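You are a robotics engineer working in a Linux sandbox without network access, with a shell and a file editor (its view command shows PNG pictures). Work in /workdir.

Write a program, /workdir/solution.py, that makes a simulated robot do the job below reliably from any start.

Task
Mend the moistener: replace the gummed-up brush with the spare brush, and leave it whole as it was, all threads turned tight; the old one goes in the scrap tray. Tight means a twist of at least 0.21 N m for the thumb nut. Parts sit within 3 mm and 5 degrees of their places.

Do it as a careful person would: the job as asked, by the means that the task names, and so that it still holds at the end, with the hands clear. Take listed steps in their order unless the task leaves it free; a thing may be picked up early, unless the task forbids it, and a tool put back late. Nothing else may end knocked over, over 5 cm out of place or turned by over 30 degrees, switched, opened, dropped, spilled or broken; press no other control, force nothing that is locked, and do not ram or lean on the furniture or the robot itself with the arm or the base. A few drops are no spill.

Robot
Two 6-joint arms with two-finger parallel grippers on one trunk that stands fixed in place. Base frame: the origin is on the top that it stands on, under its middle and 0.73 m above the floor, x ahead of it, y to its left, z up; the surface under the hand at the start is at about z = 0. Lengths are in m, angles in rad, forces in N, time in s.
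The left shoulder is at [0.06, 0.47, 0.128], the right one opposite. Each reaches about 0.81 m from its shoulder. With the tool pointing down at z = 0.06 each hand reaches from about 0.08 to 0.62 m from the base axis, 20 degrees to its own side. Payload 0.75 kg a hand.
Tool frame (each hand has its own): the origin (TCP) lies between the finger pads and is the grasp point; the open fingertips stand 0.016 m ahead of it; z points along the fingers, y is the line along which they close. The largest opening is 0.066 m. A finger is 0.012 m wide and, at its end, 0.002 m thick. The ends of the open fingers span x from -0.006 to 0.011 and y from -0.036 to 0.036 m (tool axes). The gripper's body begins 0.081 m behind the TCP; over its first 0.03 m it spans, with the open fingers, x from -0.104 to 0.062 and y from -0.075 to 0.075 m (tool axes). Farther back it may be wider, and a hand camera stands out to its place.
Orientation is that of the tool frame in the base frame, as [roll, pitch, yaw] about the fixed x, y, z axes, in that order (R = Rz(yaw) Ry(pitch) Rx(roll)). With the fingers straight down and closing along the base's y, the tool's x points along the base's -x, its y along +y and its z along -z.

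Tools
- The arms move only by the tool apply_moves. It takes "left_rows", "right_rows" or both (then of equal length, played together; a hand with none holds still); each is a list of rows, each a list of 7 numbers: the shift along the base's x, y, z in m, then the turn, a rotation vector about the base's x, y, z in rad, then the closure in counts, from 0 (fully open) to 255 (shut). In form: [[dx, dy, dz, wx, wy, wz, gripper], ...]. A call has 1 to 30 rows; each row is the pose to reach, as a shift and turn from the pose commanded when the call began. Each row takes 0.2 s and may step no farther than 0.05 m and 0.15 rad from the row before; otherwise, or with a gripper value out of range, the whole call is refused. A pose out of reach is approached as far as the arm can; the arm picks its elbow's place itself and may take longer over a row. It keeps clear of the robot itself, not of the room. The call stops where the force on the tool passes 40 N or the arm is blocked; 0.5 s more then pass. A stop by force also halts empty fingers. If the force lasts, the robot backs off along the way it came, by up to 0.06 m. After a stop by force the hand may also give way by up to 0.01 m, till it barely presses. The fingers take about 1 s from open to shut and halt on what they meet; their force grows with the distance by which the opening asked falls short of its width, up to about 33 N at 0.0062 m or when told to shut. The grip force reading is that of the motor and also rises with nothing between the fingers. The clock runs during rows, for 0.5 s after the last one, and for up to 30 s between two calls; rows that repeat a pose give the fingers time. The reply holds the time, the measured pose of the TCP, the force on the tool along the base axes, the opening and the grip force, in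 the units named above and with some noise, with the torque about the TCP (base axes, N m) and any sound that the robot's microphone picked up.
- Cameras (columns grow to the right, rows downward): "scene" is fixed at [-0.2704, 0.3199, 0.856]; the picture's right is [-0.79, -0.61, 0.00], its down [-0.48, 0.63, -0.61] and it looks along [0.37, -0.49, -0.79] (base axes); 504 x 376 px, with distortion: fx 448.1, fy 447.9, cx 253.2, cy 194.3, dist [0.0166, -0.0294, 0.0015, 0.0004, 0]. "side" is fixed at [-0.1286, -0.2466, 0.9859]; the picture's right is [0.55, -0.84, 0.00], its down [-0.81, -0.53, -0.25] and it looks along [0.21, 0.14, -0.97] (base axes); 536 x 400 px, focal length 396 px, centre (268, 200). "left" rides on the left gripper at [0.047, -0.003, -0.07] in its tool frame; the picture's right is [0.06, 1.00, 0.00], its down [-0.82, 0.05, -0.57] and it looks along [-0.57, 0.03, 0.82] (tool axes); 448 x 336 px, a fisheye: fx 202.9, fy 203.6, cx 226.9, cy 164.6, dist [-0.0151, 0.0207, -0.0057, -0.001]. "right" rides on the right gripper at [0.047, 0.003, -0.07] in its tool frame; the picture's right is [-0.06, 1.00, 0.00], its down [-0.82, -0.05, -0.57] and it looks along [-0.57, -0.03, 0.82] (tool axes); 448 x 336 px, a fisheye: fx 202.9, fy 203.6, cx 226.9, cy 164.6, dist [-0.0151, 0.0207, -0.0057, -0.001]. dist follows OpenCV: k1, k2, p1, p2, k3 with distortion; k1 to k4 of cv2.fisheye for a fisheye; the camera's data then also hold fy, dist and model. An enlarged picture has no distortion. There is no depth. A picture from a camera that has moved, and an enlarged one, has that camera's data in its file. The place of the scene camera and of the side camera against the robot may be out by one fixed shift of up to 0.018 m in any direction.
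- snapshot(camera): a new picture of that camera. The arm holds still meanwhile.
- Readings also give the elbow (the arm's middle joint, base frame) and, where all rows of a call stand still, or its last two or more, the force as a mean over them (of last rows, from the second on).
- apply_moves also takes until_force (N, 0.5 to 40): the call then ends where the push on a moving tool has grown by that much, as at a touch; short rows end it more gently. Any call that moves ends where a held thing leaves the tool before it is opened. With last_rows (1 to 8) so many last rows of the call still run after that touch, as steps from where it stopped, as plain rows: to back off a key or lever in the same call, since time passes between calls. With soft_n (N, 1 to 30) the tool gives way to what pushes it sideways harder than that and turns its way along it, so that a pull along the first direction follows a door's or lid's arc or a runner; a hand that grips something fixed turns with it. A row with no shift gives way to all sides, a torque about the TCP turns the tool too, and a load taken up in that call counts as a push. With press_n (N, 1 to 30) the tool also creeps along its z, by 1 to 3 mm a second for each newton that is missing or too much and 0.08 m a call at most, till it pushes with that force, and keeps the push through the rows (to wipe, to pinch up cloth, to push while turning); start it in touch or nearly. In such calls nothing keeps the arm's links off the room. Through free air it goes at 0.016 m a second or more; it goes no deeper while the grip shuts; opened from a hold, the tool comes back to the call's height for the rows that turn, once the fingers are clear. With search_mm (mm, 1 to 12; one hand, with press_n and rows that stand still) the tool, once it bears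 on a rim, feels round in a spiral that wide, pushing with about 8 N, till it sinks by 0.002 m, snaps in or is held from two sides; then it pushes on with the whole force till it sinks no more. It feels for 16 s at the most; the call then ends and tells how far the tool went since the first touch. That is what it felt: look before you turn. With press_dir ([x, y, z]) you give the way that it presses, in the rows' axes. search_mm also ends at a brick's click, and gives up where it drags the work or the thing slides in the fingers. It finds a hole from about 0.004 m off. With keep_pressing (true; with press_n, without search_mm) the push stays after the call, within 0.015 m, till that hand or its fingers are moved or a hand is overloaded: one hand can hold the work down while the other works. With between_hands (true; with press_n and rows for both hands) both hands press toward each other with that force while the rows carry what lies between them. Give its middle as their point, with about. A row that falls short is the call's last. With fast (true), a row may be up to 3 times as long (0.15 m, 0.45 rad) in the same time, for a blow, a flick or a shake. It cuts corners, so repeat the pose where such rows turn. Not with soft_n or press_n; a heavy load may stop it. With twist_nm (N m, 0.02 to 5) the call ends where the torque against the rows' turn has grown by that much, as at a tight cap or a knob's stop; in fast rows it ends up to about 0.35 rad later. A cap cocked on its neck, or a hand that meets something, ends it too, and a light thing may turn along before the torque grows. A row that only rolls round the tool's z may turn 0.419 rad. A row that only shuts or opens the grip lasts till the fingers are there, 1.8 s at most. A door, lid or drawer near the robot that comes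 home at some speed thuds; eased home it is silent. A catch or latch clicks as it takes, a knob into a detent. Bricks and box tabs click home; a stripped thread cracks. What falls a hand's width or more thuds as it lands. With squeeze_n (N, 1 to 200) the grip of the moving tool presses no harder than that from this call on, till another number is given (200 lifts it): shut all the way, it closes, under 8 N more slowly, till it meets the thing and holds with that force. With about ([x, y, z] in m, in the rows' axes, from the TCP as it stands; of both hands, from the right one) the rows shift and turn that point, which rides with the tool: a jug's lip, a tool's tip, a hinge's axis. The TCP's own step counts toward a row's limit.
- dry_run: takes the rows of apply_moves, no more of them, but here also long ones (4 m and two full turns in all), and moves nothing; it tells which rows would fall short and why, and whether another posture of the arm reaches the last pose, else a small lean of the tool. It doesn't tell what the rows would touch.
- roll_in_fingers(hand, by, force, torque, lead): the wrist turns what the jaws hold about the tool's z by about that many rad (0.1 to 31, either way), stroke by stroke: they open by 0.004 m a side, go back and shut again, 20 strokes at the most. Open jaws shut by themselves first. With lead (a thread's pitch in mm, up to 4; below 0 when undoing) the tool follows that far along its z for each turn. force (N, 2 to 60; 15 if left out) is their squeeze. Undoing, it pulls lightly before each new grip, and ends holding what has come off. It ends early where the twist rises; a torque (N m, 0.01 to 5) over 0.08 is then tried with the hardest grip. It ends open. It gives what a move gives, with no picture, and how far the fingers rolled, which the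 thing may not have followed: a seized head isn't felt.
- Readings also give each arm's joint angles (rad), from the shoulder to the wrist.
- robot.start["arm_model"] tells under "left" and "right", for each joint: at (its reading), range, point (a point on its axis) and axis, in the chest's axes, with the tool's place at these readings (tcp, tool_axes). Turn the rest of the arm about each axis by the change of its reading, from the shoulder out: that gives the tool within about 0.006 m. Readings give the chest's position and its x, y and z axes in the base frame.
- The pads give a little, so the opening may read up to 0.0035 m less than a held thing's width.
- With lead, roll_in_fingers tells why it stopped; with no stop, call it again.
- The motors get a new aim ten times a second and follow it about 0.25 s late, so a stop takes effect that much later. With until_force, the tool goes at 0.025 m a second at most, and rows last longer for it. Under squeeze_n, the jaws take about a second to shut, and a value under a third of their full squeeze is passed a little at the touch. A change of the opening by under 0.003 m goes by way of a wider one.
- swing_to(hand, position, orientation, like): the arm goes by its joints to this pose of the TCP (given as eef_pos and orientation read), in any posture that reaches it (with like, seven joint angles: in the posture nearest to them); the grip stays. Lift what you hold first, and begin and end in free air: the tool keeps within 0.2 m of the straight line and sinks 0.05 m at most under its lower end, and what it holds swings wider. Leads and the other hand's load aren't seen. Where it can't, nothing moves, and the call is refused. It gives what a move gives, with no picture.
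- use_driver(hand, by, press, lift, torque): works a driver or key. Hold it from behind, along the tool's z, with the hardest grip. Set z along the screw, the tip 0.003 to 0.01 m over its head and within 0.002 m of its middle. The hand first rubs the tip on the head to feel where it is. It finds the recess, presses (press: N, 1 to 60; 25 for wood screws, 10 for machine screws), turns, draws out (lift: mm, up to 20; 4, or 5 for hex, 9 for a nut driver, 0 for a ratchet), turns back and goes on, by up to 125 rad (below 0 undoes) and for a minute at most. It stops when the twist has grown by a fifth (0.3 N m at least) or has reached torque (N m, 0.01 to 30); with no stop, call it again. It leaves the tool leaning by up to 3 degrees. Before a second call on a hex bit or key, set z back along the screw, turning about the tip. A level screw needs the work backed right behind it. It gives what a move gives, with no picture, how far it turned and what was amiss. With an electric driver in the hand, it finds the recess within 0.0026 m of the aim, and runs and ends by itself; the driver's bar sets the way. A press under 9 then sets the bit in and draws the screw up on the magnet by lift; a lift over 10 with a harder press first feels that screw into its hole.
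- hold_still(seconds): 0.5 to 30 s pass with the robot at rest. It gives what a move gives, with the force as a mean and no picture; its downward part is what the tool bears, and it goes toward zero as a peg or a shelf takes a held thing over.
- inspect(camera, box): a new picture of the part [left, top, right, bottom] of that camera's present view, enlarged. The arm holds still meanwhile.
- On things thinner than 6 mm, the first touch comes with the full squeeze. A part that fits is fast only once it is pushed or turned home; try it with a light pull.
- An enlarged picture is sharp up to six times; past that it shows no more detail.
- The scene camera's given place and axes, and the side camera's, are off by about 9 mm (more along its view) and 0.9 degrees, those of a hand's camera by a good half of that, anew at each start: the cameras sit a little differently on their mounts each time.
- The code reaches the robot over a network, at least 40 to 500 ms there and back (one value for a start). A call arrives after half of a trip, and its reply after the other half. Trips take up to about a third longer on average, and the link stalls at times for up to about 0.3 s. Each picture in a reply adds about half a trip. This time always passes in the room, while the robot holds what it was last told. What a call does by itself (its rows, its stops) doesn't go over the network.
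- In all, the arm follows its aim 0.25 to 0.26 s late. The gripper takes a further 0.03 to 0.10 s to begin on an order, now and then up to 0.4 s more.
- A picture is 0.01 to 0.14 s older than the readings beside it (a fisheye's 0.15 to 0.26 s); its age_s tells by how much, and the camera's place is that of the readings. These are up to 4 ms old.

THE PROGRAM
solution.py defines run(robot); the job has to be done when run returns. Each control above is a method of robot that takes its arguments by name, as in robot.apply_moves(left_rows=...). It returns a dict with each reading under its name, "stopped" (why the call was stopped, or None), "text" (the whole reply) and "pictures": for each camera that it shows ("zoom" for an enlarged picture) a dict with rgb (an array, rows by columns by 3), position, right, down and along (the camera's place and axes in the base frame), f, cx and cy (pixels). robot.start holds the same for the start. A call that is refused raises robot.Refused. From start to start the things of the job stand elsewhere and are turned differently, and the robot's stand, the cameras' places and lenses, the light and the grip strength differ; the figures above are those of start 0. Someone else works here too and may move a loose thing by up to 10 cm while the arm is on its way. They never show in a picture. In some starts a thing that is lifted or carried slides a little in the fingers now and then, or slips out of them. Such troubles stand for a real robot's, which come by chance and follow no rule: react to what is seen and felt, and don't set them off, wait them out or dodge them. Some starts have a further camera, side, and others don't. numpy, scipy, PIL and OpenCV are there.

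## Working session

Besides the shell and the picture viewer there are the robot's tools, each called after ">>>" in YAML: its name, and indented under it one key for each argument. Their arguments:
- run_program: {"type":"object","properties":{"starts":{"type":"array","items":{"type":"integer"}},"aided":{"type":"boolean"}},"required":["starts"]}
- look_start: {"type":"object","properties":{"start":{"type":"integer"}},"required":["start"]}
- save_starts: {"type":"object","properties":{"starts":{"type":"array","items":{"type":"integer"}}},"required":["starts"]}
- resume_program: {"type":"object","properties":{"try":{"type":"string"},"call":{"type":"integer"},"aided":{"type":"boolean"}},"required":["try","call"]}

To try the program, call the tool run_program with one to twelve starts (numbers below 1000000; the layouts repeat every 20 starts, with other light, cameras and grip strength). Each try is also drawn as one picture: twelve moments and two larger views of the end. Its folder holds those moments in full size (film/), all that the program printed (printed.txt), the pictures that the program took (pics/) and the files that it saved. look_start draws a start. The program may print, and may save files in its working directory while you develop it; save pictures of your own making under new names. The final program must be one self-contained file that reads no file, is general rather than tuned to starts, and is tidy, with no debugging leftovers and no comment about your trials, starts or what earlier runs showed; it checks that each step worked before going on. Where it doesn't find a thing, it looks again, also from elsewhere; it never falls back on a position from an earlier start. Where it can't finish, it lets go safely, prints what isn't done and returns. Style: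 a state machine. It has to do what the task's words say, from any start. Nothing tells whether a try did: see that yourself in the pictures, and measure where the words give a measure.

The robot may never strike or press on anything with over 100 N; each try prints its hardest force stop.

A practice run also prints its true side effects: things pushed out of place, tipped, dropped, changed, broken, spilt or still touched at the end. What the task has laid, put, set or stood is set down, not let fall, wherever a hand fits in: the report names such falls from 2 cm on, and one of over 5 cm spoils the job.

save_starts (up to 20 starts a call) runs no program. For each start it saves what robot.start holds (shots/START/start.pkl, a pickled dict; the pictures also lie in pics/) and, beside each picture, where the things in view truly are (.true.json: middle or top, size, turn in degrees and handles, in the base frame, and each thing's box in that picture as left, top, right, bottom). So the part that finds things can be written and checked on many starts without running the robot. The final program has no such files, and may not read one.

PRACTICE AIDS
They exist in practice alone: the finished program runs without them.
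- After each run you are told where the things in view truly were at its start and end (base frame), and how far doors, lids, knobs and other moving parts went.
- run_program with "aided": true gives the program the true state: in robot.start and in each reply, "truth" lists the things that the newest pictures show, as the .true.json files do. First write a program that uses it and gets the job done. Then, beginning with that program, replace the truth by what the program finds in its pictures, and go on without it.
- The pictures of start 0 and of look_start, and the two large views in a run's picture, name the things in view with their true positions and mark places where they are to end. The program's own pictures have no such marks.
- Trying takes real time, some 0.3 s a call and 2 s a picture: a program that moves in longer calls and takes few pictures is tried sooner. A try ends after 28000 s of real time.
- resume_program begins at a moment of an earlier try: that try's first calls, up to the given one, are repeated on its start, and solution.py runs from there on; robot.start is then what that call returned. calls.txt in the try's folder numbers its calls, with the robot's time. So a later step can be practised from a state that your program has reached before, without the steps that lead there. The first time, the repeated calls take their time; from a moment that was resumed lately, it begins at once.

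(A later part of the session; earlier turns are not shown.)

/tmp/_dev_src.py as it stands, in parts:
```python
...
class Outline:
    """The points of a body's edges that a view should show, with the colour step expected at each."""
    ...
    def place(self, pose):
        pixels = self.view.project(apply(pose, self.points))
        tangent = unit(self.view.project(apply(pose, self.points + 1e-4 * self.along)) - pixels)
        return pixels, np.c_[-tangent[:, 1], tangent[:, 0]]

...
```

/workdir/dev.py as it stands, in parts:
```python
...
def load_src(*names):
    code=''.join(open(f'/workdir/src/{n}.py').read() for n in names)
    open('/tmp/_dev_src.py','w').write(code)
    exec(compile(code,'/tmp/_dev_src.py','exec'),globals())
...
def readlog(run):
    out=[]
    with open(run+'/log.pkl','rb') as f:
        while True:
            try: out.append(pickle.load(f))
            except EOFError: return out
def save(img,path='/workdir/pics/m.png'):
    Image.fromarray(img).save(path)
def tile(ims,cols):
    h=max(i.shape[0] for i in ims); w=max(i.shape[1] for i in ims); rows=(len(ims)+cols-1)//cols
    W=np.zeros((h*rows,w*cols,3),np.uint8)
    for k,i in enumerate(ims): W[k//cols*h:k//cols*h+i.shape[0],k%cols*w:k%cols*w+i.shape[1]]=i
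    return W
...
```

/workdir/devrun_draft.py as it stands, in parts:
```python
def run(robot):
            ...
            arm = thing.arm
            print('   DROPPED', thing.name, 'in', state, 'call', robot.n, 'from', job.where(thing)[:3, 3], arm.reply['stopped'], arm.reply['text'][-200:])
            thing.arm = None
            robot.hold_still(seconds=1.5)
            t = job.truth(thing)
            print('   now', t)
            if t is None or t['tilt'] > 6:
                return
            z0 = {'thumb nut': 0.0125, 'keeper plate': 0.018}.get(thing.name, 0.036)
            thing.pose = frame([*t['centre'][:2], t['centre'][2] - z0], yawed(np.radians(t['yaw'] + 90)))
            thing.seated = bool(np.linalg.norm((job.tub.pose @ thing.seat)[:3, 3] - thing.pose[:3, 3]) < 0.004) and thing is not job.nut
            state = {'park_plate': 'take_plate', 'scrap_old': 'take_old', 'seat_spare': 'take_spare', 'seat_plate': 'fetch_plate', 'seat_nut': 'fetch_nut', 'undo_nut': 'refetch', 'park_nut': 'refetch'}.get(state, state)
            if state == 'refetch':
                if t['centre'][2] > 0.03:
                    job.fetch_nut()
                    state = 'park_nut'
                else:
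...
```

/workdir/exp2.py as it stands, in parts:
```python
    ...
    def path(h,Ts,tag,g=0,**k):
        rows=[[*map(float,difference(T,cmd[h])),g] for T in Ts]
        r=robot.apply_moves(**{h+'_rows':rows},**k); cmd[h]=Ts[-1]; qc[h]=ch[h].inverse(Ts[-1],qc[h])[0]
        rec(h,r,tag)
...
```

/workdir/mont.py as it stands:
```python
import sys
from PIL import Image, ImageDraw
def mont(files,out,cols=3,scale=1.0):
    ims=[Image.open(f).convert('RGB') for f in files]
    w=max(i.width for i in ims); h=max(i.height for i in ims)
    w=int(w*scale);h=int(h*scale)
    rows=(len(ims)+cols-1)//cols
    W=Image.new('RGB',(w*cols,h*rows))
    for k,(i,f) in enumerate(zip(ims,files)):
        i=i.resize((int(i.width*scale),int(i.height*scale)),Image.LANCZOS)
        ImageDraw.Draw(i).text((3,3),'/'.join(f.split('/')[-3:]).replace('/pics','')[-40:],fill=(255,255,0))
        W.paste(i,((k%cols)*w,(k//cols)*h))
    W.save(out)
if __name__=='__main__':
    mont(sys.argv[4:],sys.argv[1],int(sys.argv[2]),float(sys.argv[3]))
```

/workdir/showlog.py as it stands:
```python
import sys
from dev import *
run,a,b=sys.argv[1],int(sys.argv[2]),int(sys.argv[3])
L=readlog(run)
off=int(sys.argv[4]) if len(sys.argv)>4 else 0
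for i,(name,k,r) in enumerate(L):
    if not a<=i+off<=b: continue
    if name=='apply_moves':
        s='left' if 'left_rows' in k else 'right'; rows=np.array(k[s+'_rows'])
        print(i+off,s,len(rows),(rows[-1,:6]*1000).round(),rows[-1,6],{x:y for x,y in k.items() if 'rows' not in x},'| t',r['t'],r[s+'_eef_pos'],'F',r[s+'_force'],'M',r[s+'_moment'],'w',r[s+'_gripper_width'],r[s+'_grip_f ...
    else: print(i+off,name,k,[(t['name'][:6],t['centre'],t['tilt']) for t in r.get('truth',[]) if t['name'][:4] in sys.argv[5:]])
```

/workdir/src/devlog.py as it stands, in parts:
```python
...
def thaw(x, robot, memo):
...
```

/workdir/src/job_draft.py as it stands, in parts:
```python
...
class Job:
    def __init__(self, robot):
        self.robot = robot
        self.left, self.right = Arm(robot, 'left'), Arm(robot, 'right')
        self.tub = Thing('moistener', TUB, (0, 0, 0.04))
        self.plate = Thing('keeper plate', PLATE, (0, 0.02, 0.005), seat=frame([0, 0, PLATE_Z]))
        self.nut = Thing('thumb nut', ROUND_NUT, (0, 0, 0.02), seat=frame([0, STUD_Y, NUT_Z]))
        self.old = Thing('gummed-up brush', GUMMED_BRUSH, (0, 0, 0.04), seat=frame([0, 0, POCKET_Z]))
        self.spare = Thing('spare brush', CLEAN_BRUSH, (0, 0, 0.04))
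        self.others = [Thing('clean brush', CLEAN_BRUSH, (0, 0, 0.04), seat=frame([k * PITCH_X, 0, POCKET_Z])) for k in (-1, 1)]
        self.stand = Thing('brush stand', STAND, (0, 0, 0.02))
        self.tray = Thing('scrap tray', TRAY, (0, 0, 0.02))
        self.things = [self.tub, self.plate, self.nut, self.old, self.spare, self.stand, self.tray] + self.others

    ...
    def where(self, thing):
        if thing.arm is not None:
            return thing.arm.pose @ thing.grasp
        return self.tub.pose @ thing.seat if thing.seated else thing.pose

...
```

```bash
cd /workdir && python3 showlog.py runs/015_start3 235 262 0 keep | cut -c1-230; ls runs/015_start3/pics/*.png | tail -42 | head -22
```

```text
235 snapshot {'camera': 'scene'} [('keeper', [0.336, 0.476, 0.077], 0)]
236 left 3 [-1. -1. 56. -2. -1. -6.] 255.0 {} | t 305.7 [0.3388, 0.5295, 0.1453] F [0.5, 1.4, -7.9] M [0.11, -0.25, 0.01] w 0.0113 32.6  
237 left 14 [ -66. -314.  -12.  -42.   82.    9.] 255.0 {} | t 309.2 [0.2737, 0.2219, 0.1399] F [-5.3, 6.7, -5.5] M [-0.12, -0.21, -0.01] w 0.0113 33.0  
238 left 8 [ -37. -175.    4.   -5.   15.    6.] 255.0 {} | t 311.5 [0.2393, 0.0446, 0.1411] F [-5.2, 11.5, -4.1] M [-0.15, -0.18, -0.04] w 0.0113 33.2  
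239 left 1 [ -0.   5.  11. -33. -11.   2.] 255.0 {} | t 312.4 [0.2388, 0.0458, 0.1379] F [6.0, -14.5, 0.1] M [0.31, 0.02, 0.02] w 0.0113 33.5  
240 snapshot {'camera': 'left'} [('keeper', [0.24, -0.001, 0.129], 2)]
241 inspect {'camera': 'left', 'box': [94, 52, 302, 184]} [('keeper', [0.241, -0.001, 0.129], 2)]
242 snapshot {'camera': 'left'} [('keeper', [0.241, -0.001, 0.129], 2)]
243 inspect {'camera': 'left', 'box': [96, 37, 337, 220]} [('keeper', [0.241, -0.001, 0.129], 2)]
244 left 2 [   0.   -9.    2.   83. -103.   80.] 255.0 {} | t 315.0 [0.2397, 0.0409, 0.1556] F [-5.0, 12.7, -4.9] M [-0.23, -0.03, -0.02] w 0.0113 33.3  
245 left 1 [-1. -1. -2. 14. -6. -3.] 255.0 {} | t 316.0 [0.2379, 0.0391, 0.153] F [-4.0, 12.3, -5.9] M [-0.23, -0.04, -0.04] w 0.0113 33.0  
246 left 1 [  1.   2. -16.  -1.  16.  -2.] 255.0 {} | t 316.9 [0.237, 0.04, 0.1409] F [-0.8, -1.8, 2.9] M [0.31, 0.04, 0.04] w 0.0113 33.3  
247 left 2 [ 2. -1. -4. -0. -6. -4.] 255.0 {} | t 317.9 [0.2383, 0.0384, 0.1352] F [-0.9, 1.7, 0.8] M [0.31, 0.2, 0.08] w 0.0113 33.0  
248 left 1 [ 0.  0. -2. -1. -1.  2.] 255.0 {} | t 318.8 [0.2388, 0.0379, 0.1341] F [-0.6, -1.8, 2.9] M [0.28, 0.22, 0.03] w 0.0113 33.0  
249 left 1 [-1.  1.  0. -2. -2.  5.] 255.0 {} | t 319.7 [0.2386, 0.0382, 0.132] F [1.4, -3.8, 3.4] M [0.34, 0.19, 0.0] w 0.0113 33.2  
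250 snapshot {'camera': 'left'} [('keeper', [0.246, -0.008, 0.121], 6)]
251 inspect {'camera': 'left', 'box': [97, 38, 312, 192]} [('keeper', [0.246, -0.007, 0.12], 6)]
252 snapshot {'camera': 'left'} [('keeper', [0.246, -0.007, 0.12], 6)]
253 inspect {'camera': 'left', 'box': [96, 37, 337, 220]} [('keeper', [0.246, -0.007, 0.12], 6)]
254 left 1 [ -3.  -3.  30. -33. -42.  -2.] 255.0 {} | t 321.9 [0.2391, 0.0366, 0.14] F [0.9, -1.8, -8.0] M [-0.23, -0.01, -0.06] w 0.0113 33.6  
255 left 1 [-2.  0.  3.  1. -1.  2.] 255.0 {} | t 322.8 [0.2367, 0.0365, 0.1436] F [2.9, -4.3, -7.3] M [-0.25, -0.02, -0.08] w 0.0113 32.9  
256 left 1 [  0.   1. -25.  48.  17.   1.] 255.0 {} | t 323.7 [0.2357, 0.0388, 0.1382] F [1.5, -1.6, 2.2] M [0.33, 0.14, 0.01] w 0.0113 33.0  
257 left 2 [ 2. -4. -3. -9. -2.  1.] 255.0 {} | t 324.8 [0.2365, 0.0358, 0.1336] F [-1.5, 4.7, -0.6] M [0.35, 0.06, 0.02] w 0.0113 32.5  
258 left 2 [ 0.  1. -5.  2.  4. -3.] 255.0 {} | t 325.9 [0.2369, 0.0351, 0.1311] F [0.9, -3.4, 2.8] M [0.33, 0.07, 0.03] w 0.0113 32.9  
259 left 1 [ 0.  0. -4.  3.  4. -0.] 255.0 {} | t 326.8 [0.2362, 0.0355, 0.1274] F [-2.0, 1.1, 2.0] M [0.18, 0.03, 0.05] w 0.0113 33.2  
260 left 1 [ 1. -0. -4.  3. -2. -1.] 255.0 {} | t 327.7 [0.2373, 0.0356, 0.1242] F [-1.4, 1.2, 3.1] M [0.34, 0.17, 0.08] w 0.0113 33.1  
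261 left 2 [-1. -1. -4. -2. -3. -5.] 255.0 {} | t 328.8 [0.238, 0.0337, 0.1205] F [0.6, 0.7, 3.1] M [0.32, 0.14, 0.05] w 0.0113 32.8  
262 left 2 [ -1.   1.   9. -27. -11.  -5.] 255.0 {} | t 329.8 [0.2389, 0.0346, 0.1178] F [3.9, -9.0, -0.4] M [0.37, 0.06, 0.06] w 0.0113 33.1  
runs/015_start3/pics/219_zoom.png
runs/015_start3/pics/246_scene.png
runs/015_start3/pics/247_scene.png
runs/015_start3/pics/251_left.png
runs/015_start3/pics/252_zoom.png
runs/015_start3/pics/253_scene.png
runs/015_start3/pics/255_left.png
runs/015_start3/pics/256_zoom.png
runs/015_start3/pics/264_left.png
runs/015_start3/pics/265_zoom.png
runs/015_start3/pics/266_scene.png
runs/015_start3/pics/271_left.png
runs/015_start3/pics/272_zoom.png
runs/015_start3/pics/273_left.png
runs/015_start3/pics/274_zoom.png
runs/015_start3/pics/281_left.png
runs/015_start3/pics/282_zoom.png
runs/015_start3/pics/283_left.png
runs/015_start3/pics/285_zoom.png
runs/015_start3/pics/309_scene.png
runs/015_start3/pics/310_scene.png
runs/015_start3/pics/314_right.png
```

```bash
cd /workdir && P=runs/015_start3/pics; ls runs/015_start6/pics/*.png | tail -32 | head -16; python3 mont.py pics/m.png 3 0.95 $P/271_left.png $P/272_zoom.png $P/274_zoom.png $P/281_left.png $P/282_zoom.png $P/314_right.png
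```

```text
runs/015_start6/pics/234_scene.png
runs/015_start6/pics/239_left.png
runs/015_start6/pics/240_zoom.png
runs/015_start6/pics/241_left.png
runs/015_start6/pics/242_zoom.png
runs/015_start6/pics/250_left.png
runs/015_start6/pics/251_zoom.png
runs/015_start6/pics/252_left.png
runs/015_start6/pics/253_zoom.png
runs/015_start6/pics/277_scene.png
runs/015_start6/pics/278_scene.png
runs/015_start6/pics/282_right.png
runs/015_start6/pics/283_zoom.png
runs/015_start6/pics/284_scene.png
runs/015_start6/pics/286_right.png
runs/015_start6/pics/287_zoom.png
```

View /workdir/pics/m.png

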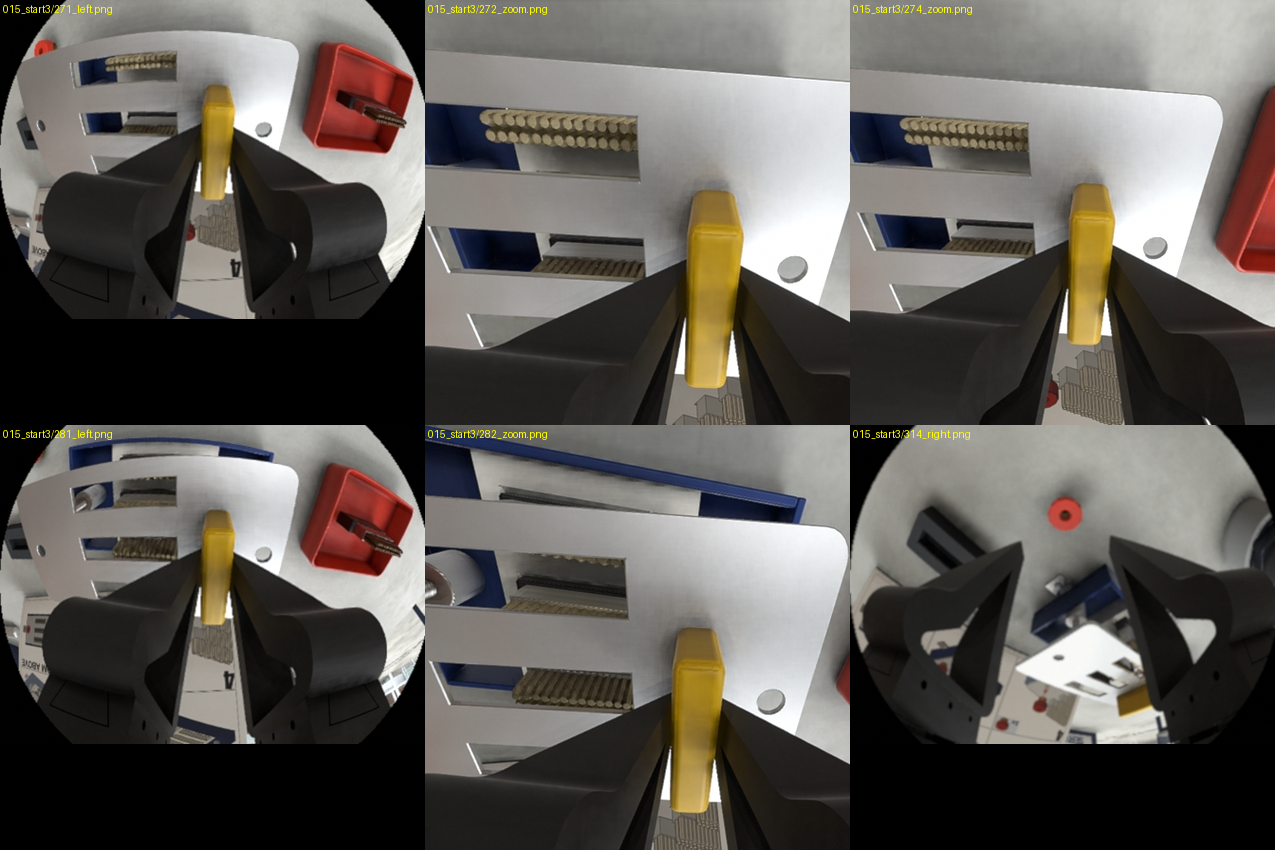

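```bash
cd /workdir && awk '/164 seat_spare/{p=1} /fetch_plate/{p=0} p' runs/015_start0/printed.txt | cut -c1-200; python3 showlog.py runs/015_start0 164 203 0 spar | cut -c1-260; for s in 3 5 6 7; do awk '/ seat_spare/{p=1} /fetch_plate/{p=0} p' runs/015_start$s/printed.txt | grep lower | tail -9| cut -c1-200; echo; done
```

```text
== checkpoint 164 seat_spare
   saw moistener 0.80 [-0.8  0.6  1.  -2.4  6.5  0.2]
   saw spare brush 0.66 [-0.5  0.5 -2.1 68.2 35.4  2.1]
      lower 4.4 [-0.9 -0.4] [0.5 1.2 3.9] 
      lower 0.9 [0.3 0.3] [0.1 2.3 3.6] 
      lower -0.2 [0.5 0. ] [1.5 1.7 4.9] 
   saw moistener 0.80 [-0.  -0.1 -0.6  2.3  0.  -0.7]
   saw spare brush 0.70 [-0.2 -0.   0.   3.5 -2.2 12.6]
      lower 31.0 [ 0.2 -0.3] [0.5 1.6 4.2] 
      lower 26.5 [-0.1  0.2] [-0.1  2.5  3.5] 
      lower 23.2 [-0.1  0.5] [0.6 1.7 6. ] 
      lower 19.7 [-0.2  0.1] [ 1.4  5.  10.9] 
      lower 18.4 [0.1 1.5] [ 1.2  7.3 12.3] 
      lower 16.5 [-0.   3.4] [ 0.1  7.3 10.9] 
      lower 16.2 [-0.1  1.4] [ 0.2  7.1 12.5] 
      lower 15.5 [-0.2  1.7] [ 1.   9.8 17.3] 
      lower 14.3 [-0.   1.9] [-0.4  6.  16.5] 
      lower 12.2 [-0.5  2.9] [-1.2 11.8 18.3] 
      lower 10.3 [-0.4  2.6] [ 1.  16.4 21.2] 
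      lower 8.9 [-0.2  1.9] [ 0.9 20.5 28.6] 
      lower 8.7 [-0.   1.8] [ 2.3 20.1 33.4] 
      lower 9.3 [0.  1.8] [-1.1 -2.8  1. ] stopped in row 2 (right hand): the force on the tool passed its limit at 40 N (the readings are from after the stop); the commanded pose is now the measured 
      lower 9.0 [0.1 1.9] [ 0.8  7.  16.9] 
   real 289 TRUTH [('spare ', [0.19, -0.051, 0.054], -91.0, 21), ('keeper', [0.416, -0.496, 0.018], -90.0, 0), ('thumb ', [0.179, -0.221, 0.013], -23.0, 0), ('gummed', [0.179, 0.19, 0.04], -90.0, 0), 
164 snapshot {'camera': 'scene'} [('spare ', [0.063, -0.277, 0.1], 1)]
165 right 2 [-0. -1. 25.  0.  2.  7.] 255.0 {} | t 218.6 [0.0498, -0.2747, 0.1435] F [-0.4, 1.3, -6.6] M [0.25, -0.04, -0.01] w 0.012 33.1  
166 right 11 [ 135.  229.   -3.  -43.   16. -235.] 255.0 {} | t 221.5 [0.1827, -0.0466, 0.1433] F [-4.5, -11.1, -2.6] M [0.21, -0.17, 0.0] w 0.012 32.7  
167 right 1 [  0.  -3.  13.  51. -26.  -6.] 255.0 {} | t 222.3 [0.1847, -0.0454, 0.144] F [4.6, 14.4, 1.0] M [-0.21, 0.08, -0.01] w 0.012 32.9  
168 snapshot {'camera': 'right'} [('spare ', [0.191, -0.05, 0.124], 1)]
169 inspect {'camera': 'right', 'box': [138, 28, 314, 186]} [('spare ', [0.191, -0.05, 0.124], 1)]
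170 snapshot {'camera': 'right'} [('spare ', [0.191, -0.05, 0.124], 1)]
171 inspect {'camera': 'right', 'box': [202, 50, 244, 233]} [('spare ', [0.191, -0.05, 0.124], 1)]
172 right 1 [  -2.    4.  -14. -102.  -13.   18.] 255.0 {} | t 224.3 [0.1825, -0.045, 0.1422] F [-3.6, -12.6, -4.3] M [0.27, -0.01, 0.03] w 0.012 32.5  
173 right 1 [ 1. -1.  8. 18. -6. -6.] 255.0 {} | t 225.1 [0.1826, -0.045, 0.1424] F [-1.1, -2.6, -4.0] M [0.22, -0.05, 0.02] w 0.012 33.5  
174 right 3 [  1.  -2. -46. -20.   4.  -9.] 255.0 {} | t 226.3 [0.1835, -0.0458, 0.1085] F [0.9, 1.1, 4.5] M [-0.21, 0.16, -0.01] w 0.012 33.1  
175 right 2 [-1.  0. -4. -3.  7.  1.] 255.0 {} | t 227.3 [0.1825, -0.046, 0.1036] F [0.5, 1.2, 3.9] M [-0.28, 0.05, -0.01] w 0.012 33.2  
176 right 2 [ 1.  0. -4.  0. -2. -0.] 255.0 {} | t 228.3 [0.1838, -0.0454, 0.1001] F [0.1, 2.3, 3.6] M [-0.27, 0.04, 0.0] w 0.012 32.8  
177 right 1 [-1. -0. -1. -2. -1. -2.] 255.0 {} | t 229.1 [0.1839, -0.0457, 0.099] F [1.5, 1.7, 4.9] M [-0.26, 0.17, 0.02] w 0.012 33.2  
178 snapshot {'camera': 'right'} [('spare ', [0.191, -0.051, 0.08], 5)]
179 inspect {'camera': 'right', 'box': [122, 30, 338, 219]} [('spare ', [0.191, -0.051, 0.08], 5)]
180 snapshot {'camera': 'right'} [('spare ', [0.19, -0.051, 0.08], 5)]
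181 inspect {'camera': 'right', 'box': [200, 50, 246, 234]} [('spare ', [0.19, -0.051, 0.08], 5)]
182 right 1 [ -0.  -0.  -2.  -3.   6. -16.] 255.0 {} | t 230.7 [0.1829, -0.0455, 0.097] F [0.4, 1.5, 4.1] M [-0.3, -0.01, 0.08] w 0.012 32.9  
183 right 1 [ 2. -1. -0. -2. -5. -4.] 255.0 {} | t 231.5 [0.1836, -0.0464, 0.0957] F [-0.4, 0.3, 4.2] M [-0.19, 0.15, -0.03] w 0.012 33.1  
184 right 2 [-0.  1. -4. -0.  2.  1.] 255.0 {} | t 232.5 [0.1837, -0.0463, 0.0926] F [0.5, 1.6, 4.2] M [-0.28, 0.16, 0.03] w 0.012 32.6  
185 right 2 [-0.  0. -4.  1.  5.  5.] 255.0 {} | t 233.5 [0.1838, -0.0457, 0.0882] F [-0.1, 2.5, 3.5] M [-0.29, 0.01, 0.0] w 0.012 33.0  
186 right 2 [ 0. -0. -4.  0. -4.  3.] 255.0 {} | t 234.5 [0.1838, -0.0455, 0.0849] F [0.6, 1.7, 6.0] M [-0.25, 0.18, 0.0] w 0.012 33.1  
187 right 2 [-0. -1. -4. -0. -2. -7.] 255.0 {} | t 235.5 [0.1837, -0.0459, 0.0815] F [1.4, 5.0, 10.9] M [-0.6, 0.21, 0.04] w 0.012 32.9  
188 right 2 [ 0. -0. -4.  1. -2. -2.] 255.0 {} | t 236.5 [0.1838, -0.045, 0.0802] F [1.2, 7.3, 12.3] M [-0.66, 0.16, 0.05] w 0.012 32.8  
189 right 2 [ 0. -1. -4. -6.  2. -1.] 255.0 {} | t 237.5 [0.1838, -0.0437, 0.0784] F [0.1, 7.3, 10.9] M [-0.29, 0.01, 0.1] w 0.012 33.4  
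190 right 2 [ -0.  -3.  -4. -20.   4.  -2.] 255.0 {} | t 238.5 [0.1836, -0.0452, 0.078] F [0.2, 7.1, 12.5] M [-0.02, -0.01, 0.04] w 0.012 32.9  
191 right 2 [ 0. -0. -4. -4.  5. -3.] 255.0 {} | t 239.5 [0.1835, -0.045, 0.0773] F [1.0, 9.8, 17.3] M [-0.62, 0.0, 0.05] w 0.0121 32.9  
192 right 2 [ 0. -1. -4. -9.  5. -3.] 255.0 {} | t 240.5 [0.1838, -0.0448, 0.0762] F [-0.4, 6.0, 16.5] M [-0.42, -0.1, 0.15] w 0.012 32.6  
193 right 2 [ 0. -1. -4. -8.  1.  7.] 255.0 {} | t 241.5 [0.1836, -0.0439, 0.0742] F [-1.2, 11.8, 18.3] M [-0.43, -0.1, 0.04] w 0.012 33.2  
194 right 2 [  1.  -2.  -4. -12.  -5.  -6.] 255.0 {} | t 242.5 [0.1837, -0.044, 0.0723] F [1.0, 16.4, 21.2] M [-0.53, 0.08, -0.03] w 0.012 33.1  
195 right 2 [ 0. -2. -4. -8. -2. -1.] 255.0 {} | t 243.5 [0.1836, -0.0447, 0.0708] F [0.9, 20.5, 28.6] M [-0.52, 0.22, 0.14] w 0.012 32.8  
196 right 2 [ 0. -2. -4. -6.  3.  9.] 255.0 {} | t 244.5 [0.1837, -0.0448, 0.0706] F [2.3, 20.1, 33.4] M [-0.54, 0.18, 0.03] w 0.012 33.0  
197 right 2 [-0. -1. -4. -6.  7.  3.] 255.0 {} | t 245.5 [0.1836, -0.0449, 0.0711] F [-1.1, -2.8, 1.0] M [0.17, 0.02, -0.01] w 0.012 32.5 stopped in row 2 (right hand): the force on the tool passed its limit at 40 N (the readings are from after the stop); the 
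198 right 2 [  0.  -4. -14. -28.  15.   1.] 255.0 {} | t 246.5 [0.1837, -0.0448, 0.0709] F [0.8, 7.0, 16.9] M [-0.67, 0.04, 0.0] w 0.012 32.6  
199 right 1 [0. 0. 0. 0. 0. 0.] 178.0 {} | t 247.8 [0.1834, -0.0474, 0.0641] F [-1.0, 2.0, 3.9] M [-0.3, 0.06, -0.02] w 0.0197 0.0  
200 right 4 [-2.  5. 58. 30. -4. 13.] 178.0 {} | t 249.2 [0.183, -0.0448, 0.101] F [0.0, -1.2, -6.3] M [0.24, -0.09, -0.05] w 0.0197 0.0  
201 right 2 [-1. -2. 48.  1.  2. 14.] 178.0 {} | t 250.2 [0.1825, -0.045, 0.1491] F [-0.6, 0.3, -4.7] M [0.22, -0.14, -0.07] w 0.0197 0.0  
202 right 14 [  52. -309.   70.   83.   -4. -956.] 178.0 {} | t 253.6 [0.2351, -0.3498, 0.2382] F [5.7, 4.6, 4.1] M [0.07, -0.28, -0.06] w 0.0197 0.0  
203 snapshot {'camera': 'scene'} [('spare ', [0.19, -0.051, 0.054], 21)]
      lower 15.0 [-0.4  2.8] [2.6 9.5 5.1] 
      lower 11.4 [-0.6  2. ] [-1.4  3.6  3.1] 
      lower 9.4 [-0.7  1.7] [ 4.3 17.1  7.4] 
      lower 5.2 [-0.4  0.8] [ 2.6 13.9  6.9] 
      lower 3.6 [-0.5  0.5] [ 2.6 16.   7.3] 
      lower 1.7 [-0.4 -0.3] [ 4.8 20.6 16.6] 
      lower 1.7 [-0.5 -0.4] [-4.9 -3.2  9.3] 
      lower 1.7 [-0.5 -0.5] [-6.1 -4.6 10.2] 
      lower 1.6 [-0.4 -0.5] [ 0.3 12.9 20.8] 

      lower 22.9 [0.5 1.3] [2.4 8.8 2.7] 
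      lower 18.2 [0.4 0.1] [ 4.9 16.2  0.1] 
      lower 14.3 [-0.4 -0.1] [-0.5 -0.7  3.7] 
      lower 8.9 [-0.2  0. ] [0.2 0.6 3.1] 
      lower 6.2 [-0.2 -0.1] [1.4 6.  4.3] 
      lower 3.0 [-0.  -0.4] [ 3.6 11.1 10.4] 
      lower 3.2 [0.2 0.1] [ -5.7 -14.6   3.8] 
      lower 3.0 [0.6 0.3] [-1.2 -3.3 13.1] 
      lower 2.9 [0.7 0.3] [ 1.   1.5 18.1] 

      lower 26.4 [-0.7 -0.2] [-0.5  1.2  6.8] 
      lower 20.7 [ 0.8 -0.9] [1.4 0.7 4. ] 
      lower 16.7 [ 0.8 -1. ] [-0.3 -0.5  3.3] 
      lower 13.5 [ 0.5 -1. ] [ 1.4 -1.9  5.1] 
      lower 7.2 [ 0.5 -1. ] [ 1.8 -1.9  5.4] 
      lower 6.1 [ 0.5 -1. ] [ 2.9 -1.9 13.7] 
      lower 6.0 [ 0.5 -1. ] [ 0.7 -3.4 18.4] 
      lower 6.0 [ 0.6 -0.8] [ 0.2 -8.6 19.3] 
      lower 6.0 [ 0.6 -0.7] [ -5.5 -23.8  18. ] 

      lower 19.9 [-0.2 -0.1] [1.7 5.  4.9] 
      lower 17.1 [0.2 1.1] [2.4 4.4 4.6] 
      lower 13.4 [-0.1  0.2] [1.6 2.5 4.8] 
      lower 9.7 [-0.2 -0. ] [1.8 1.7 4.1] 
      lower 6.1 [-0.   0.1] [-2.9 -7.1  1.7] 
      lower 1.7 [-0.2 -0. ] [ 5.1  8.3 11.1] 
      lower 1.6 [-0.2  0.1] [ 1.   4.4 10.4] 
      lower 1.6 [-0.1  0.5] [ 4.   6.5 14.6] 
      lower 1.7 [0.3 1. ] [ 6.2 12.7 16.9] 
```

```bash
cd /workdir && P=runs/015_start0/pics; ls $P/*.png | sed -n 28,52p | xargs -n1 basename | tr '\n' ' '; python3 - <<'EOF'
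from dev import *
L=readlog('runs/015_start0')
print([(i,n,k.get('camera')) for i,(n,k,r) in enumerate(L) if n in('snapshot','inspect') and 150<i<185])
EOF
head -c 600 $P/000_left.json
```

```text
119_scene.png 133_scene.png 139_left.png 140_zoom.png 142_left.png 143_zoom.png 154_left.png 155_zoom.png 156_scene.png 159_left.png 160_zoom.png 169_scene.png 170_scene.png 174_right.png 175_zoom.png 176_scene.png 178_right.png 179_zoom.png 187_right.png 188_zoom.png 189_scene.png 193_right.png 194_zoom.png 195_right.png 196_zoom.png [(151, 'snapshot', 'scene'), (153, 'snapshot', 'right'), (154, 'inspect', 'right'), (162, 'snapshot', 'right'), (163, 'inspect', 'right'), (164, 'snapshot', 'scene'), (168, 'snapshot', 'right'), (169, 'inspect', 'right'), (170, 'snapshot', 'right'), (171, 'inspect', 'right'), (178, 'snapshot', 'right'), (179, 'inspect', 'right'), (180, 'snapshot', 'right'), (181, 'inspect', 'right')]
{"position": [0.3034, 0.0566, 0.305], "right": [-0.0593, 0.9982, 0.013], "down": [0.8219, 0.0414, 0.5681], "along": [0.5665, 0.0444, -0.8228], "f": 202.9, "cx": 226.9, "cy": 164.6, "fy": 203.6, "dist": [-0.0151, 0.0207, -0.0057, -0.001], "model": "fisheye", "age_s": 0.197}
```

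```bash
cd /workdir && P=runs/015_start0/pics; python3 - <<'EOF'
from PIL import Image
import numpy as np
P='/workdir/runs/015_start0/pics/'
for n in ('187_right','188_zoom','193_right','194_zoom','196_zoom','179_zoom'):
    a=np.array(Image.open(P+n+'.png').convert('RGB')); print(a.shape)
    Image.fromarray((255*(a/255.)**0.6).astype(np.uint8)).save('/tmp/'+n+'.png')
EOF
python3 mont.py pics/m.png 3 1.0 /tmp/{187_right,188_zoom,193_right,194_zoom,196_zoom,179_zoom}.png
```

```text
(336, 448, 3)
(448, 448, 3)
(336, 448, 3)
(448, 448, 3)
(448, 448, 3)
(448, 448, 3)
```

View /workdir/pics/m.png

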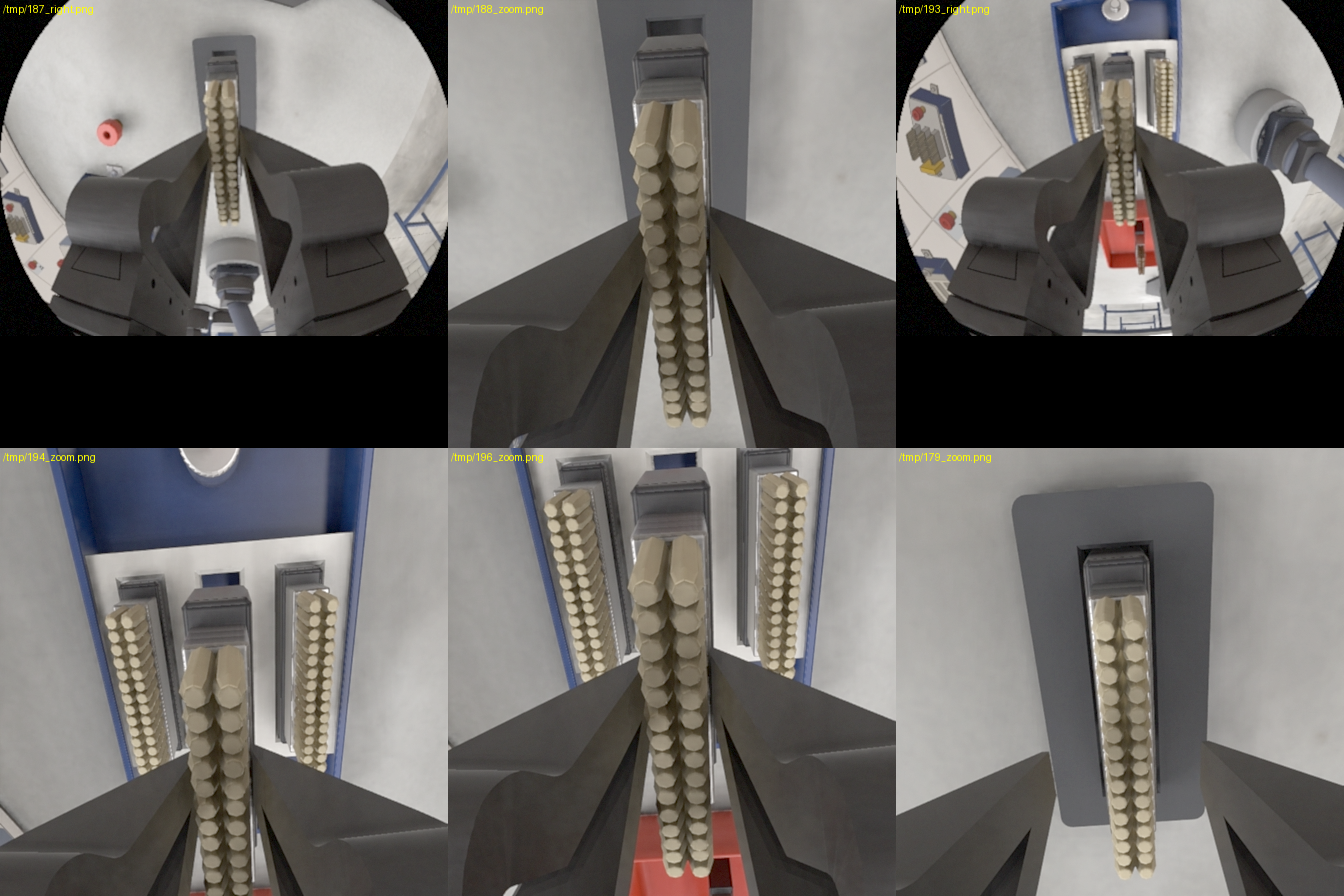

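```bash
cd /workdir && cat > replay.py <<'EOF'
from dev import *
import re
class Fake:
    def __init__(s, run, n):
        s.L=readlog(run); s.n=n; s.run=run; s.start=s.L[0][2]
        files=sorted(f for f in glob.glob(run+'/pics/*.png') if not os.path.basename(f).startswith('000'))
        idx=[i for i,(nm,k,r) in enumerate(s.L) if nm in('snapshot','inspect')]
        assert len(idx)==len(files),(len(idx),len(files))
        s.files=dict(zip(idx,files))
    def __getattr__(s,name):
        def call(**k):
            s.n+=1; nm,kk,r=s.L[s.n]; assert nm==name,(nm,name,s.n)
            if s.n in s.files:
                for c in r['pictures']: r['pictures'][c]['rgb']=np.array(Image.open(s.files[s.n]).convert('RGB'))
            return r
        return call
def overlay(view,solids,pose,others=(),S=1.5,color=(0,255,0),im=None):
    import dev
    if im is None: im=cv2.resize((255*(view.rgb/255.)**0.6).astype(np.uint8),None,fx=S,fy=S,interpolation=cv2.INTER_CUBIC)
    o=dev.Outline(view,solids,pose,others,spacing=3)
    if len(o.points):
        for p in o.place(pose)[0]: cv2.circle(im,(int((p[0]+.5)*S*8),int((p[1]+.5)*S*8)),7,color,-1,cv2.LINE_AA,3)
    return im
EOF
cat > r1.py <<'EOF'
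from dev import *
load_src('geom','vision','fit','models','arm','devlog','job_draft')
from dev import *
from replay import *
import dev
run='runs/015_start0'
ims=[]
orig=dev.refine
def spy(views,solids,start,others,doubt,*a,**k):
    r=orig(views,solids,start,others,doubt,*a,**k)
    if len(views)>1 and len(solids)<5:
        im=overlay(views[1],solids,spy.prior,others(r[0]),color=(255,0,0))
        ims.append(overlay(views[1],solids,r[0],others(r[0]),im=im))
    else: spy.prior=start
    return r
dev.refine=spy
for cp,n,end in(('144_take_spare',144,163),('164_seat_spare',164,181)):
    robot=Fake(run,n)
    _,name,things=pickle.load(open(f'{run}/cp_{cp}.pkl','rb')); job=thaw(things,robot,{})
    try: getattr(job,name)()
    except AssertionError as e: print(e)
save(tile(ims[-3:],3))
EOF
python3 r1.py | grep saw
```

```text
   saw spare brush 0.81 [-2.5  2.   5.3 -0.5 12.1  3. ]
   saw spare brush 0.77 [ 0.2  1.  -0.6 -0.3 -3.4  0.2]
   saw spare brush 0.66 [  0.9   0.9  -0.7  14.1 -15.7   0.4]
   saw moistener 0.80 [-0.8  0.6  1.  -2.4  6.5  0.2]
   saw spare brush 0.66 [-0.5  0.5 -2.1 68.2 35.4  2.1]
   saw moistener 0.80 [-0.  -0.1 -0.6  2.3  0.  -0.7]
   saw spare brush 0.70 [-0.2 -0.   0.   3.5 -2.2 12.6]
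```

View /workdir/pics/m.png

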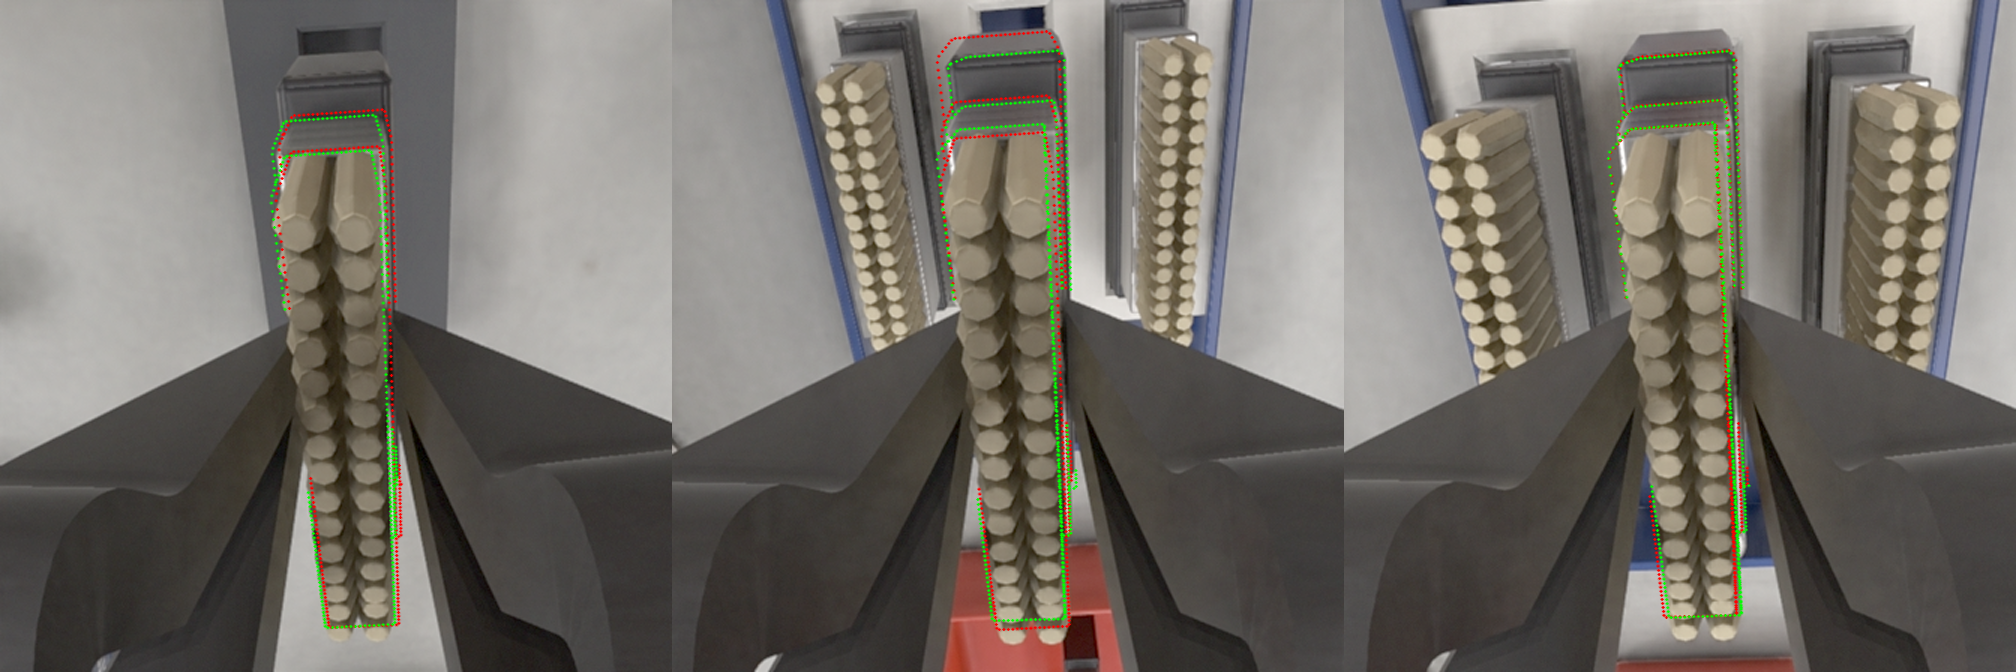

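```bash
cd /workdir && cat > r2.py <<'EOF'
from dev import *
load_src('geom','vision','fit','models','arm','devlog','job_draft')
from dev import *
from replay import *
import dev, io, contextlib
data=[]
orig=Job.measure
def spy(self,arm,things,doubt,span=0.0,details=(),pivot=None):
    n0=self.robot.n
    label=lambda t:('spare' if t is self.spare else 'old' if t is self.old else 'clean%d'%self.others.index(t) if t in self.others else {'moistener':'tub','keeper plate':'plate','thumb nut':'nut','brush stand':'stand','scrap tray':'tray'}[t.name])
    rec=dict(run=self.robot.run,state=STATE,n=n0,arm=arm.name,camera=arm.camera,mount=arm.mount,width=arm.width,things=[label(t) for t in things],where={label(t):self.where(t) for t in self.things},held=things[0].arm is not None,span=span,pivot=things[0].pivot if pivot is None else np.array(pivot))
    r=orig(self,arm,things,doubt,span,details,pivot)
    rec['pics']=[list(self.robot.L[i][2]['pictures'].values())[0] for i in range(n0+1,self.robot.n+1)]
    rec['truth']=self.robot.L[n0+1][2]['truth']; rec['result']=r
    data.append(rec); return r
Job.measure=spy
for s in (0,1,3,5,6,7):
    run=f'runs/015_start{s}'
    robot=Fake(run,0)
    for f in sorted(glob.glob(run+'/cp_*.pkl'))[1:]:
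        n,STATE,things=pickle.load(open(f,'rb')); robot.n=n; job=thaw(things,robot,{})
        try:
            with contextlib.redirect_stdout(io.StringIO()): getattr(job,STATE)()
        except (AssertionError,Dropped,IndexError) as e: print(s,STATE,repr(e))
pickle.dump(data,open('meas015.pkl','wb')); print(len(data))
EOF
time python3 r2.py
```

```text
1 park_plate Dropped()
7 fetch_plate Dropped()
163
real	1m17.684s
user	1m16.958s
sys	0m0.916s
```

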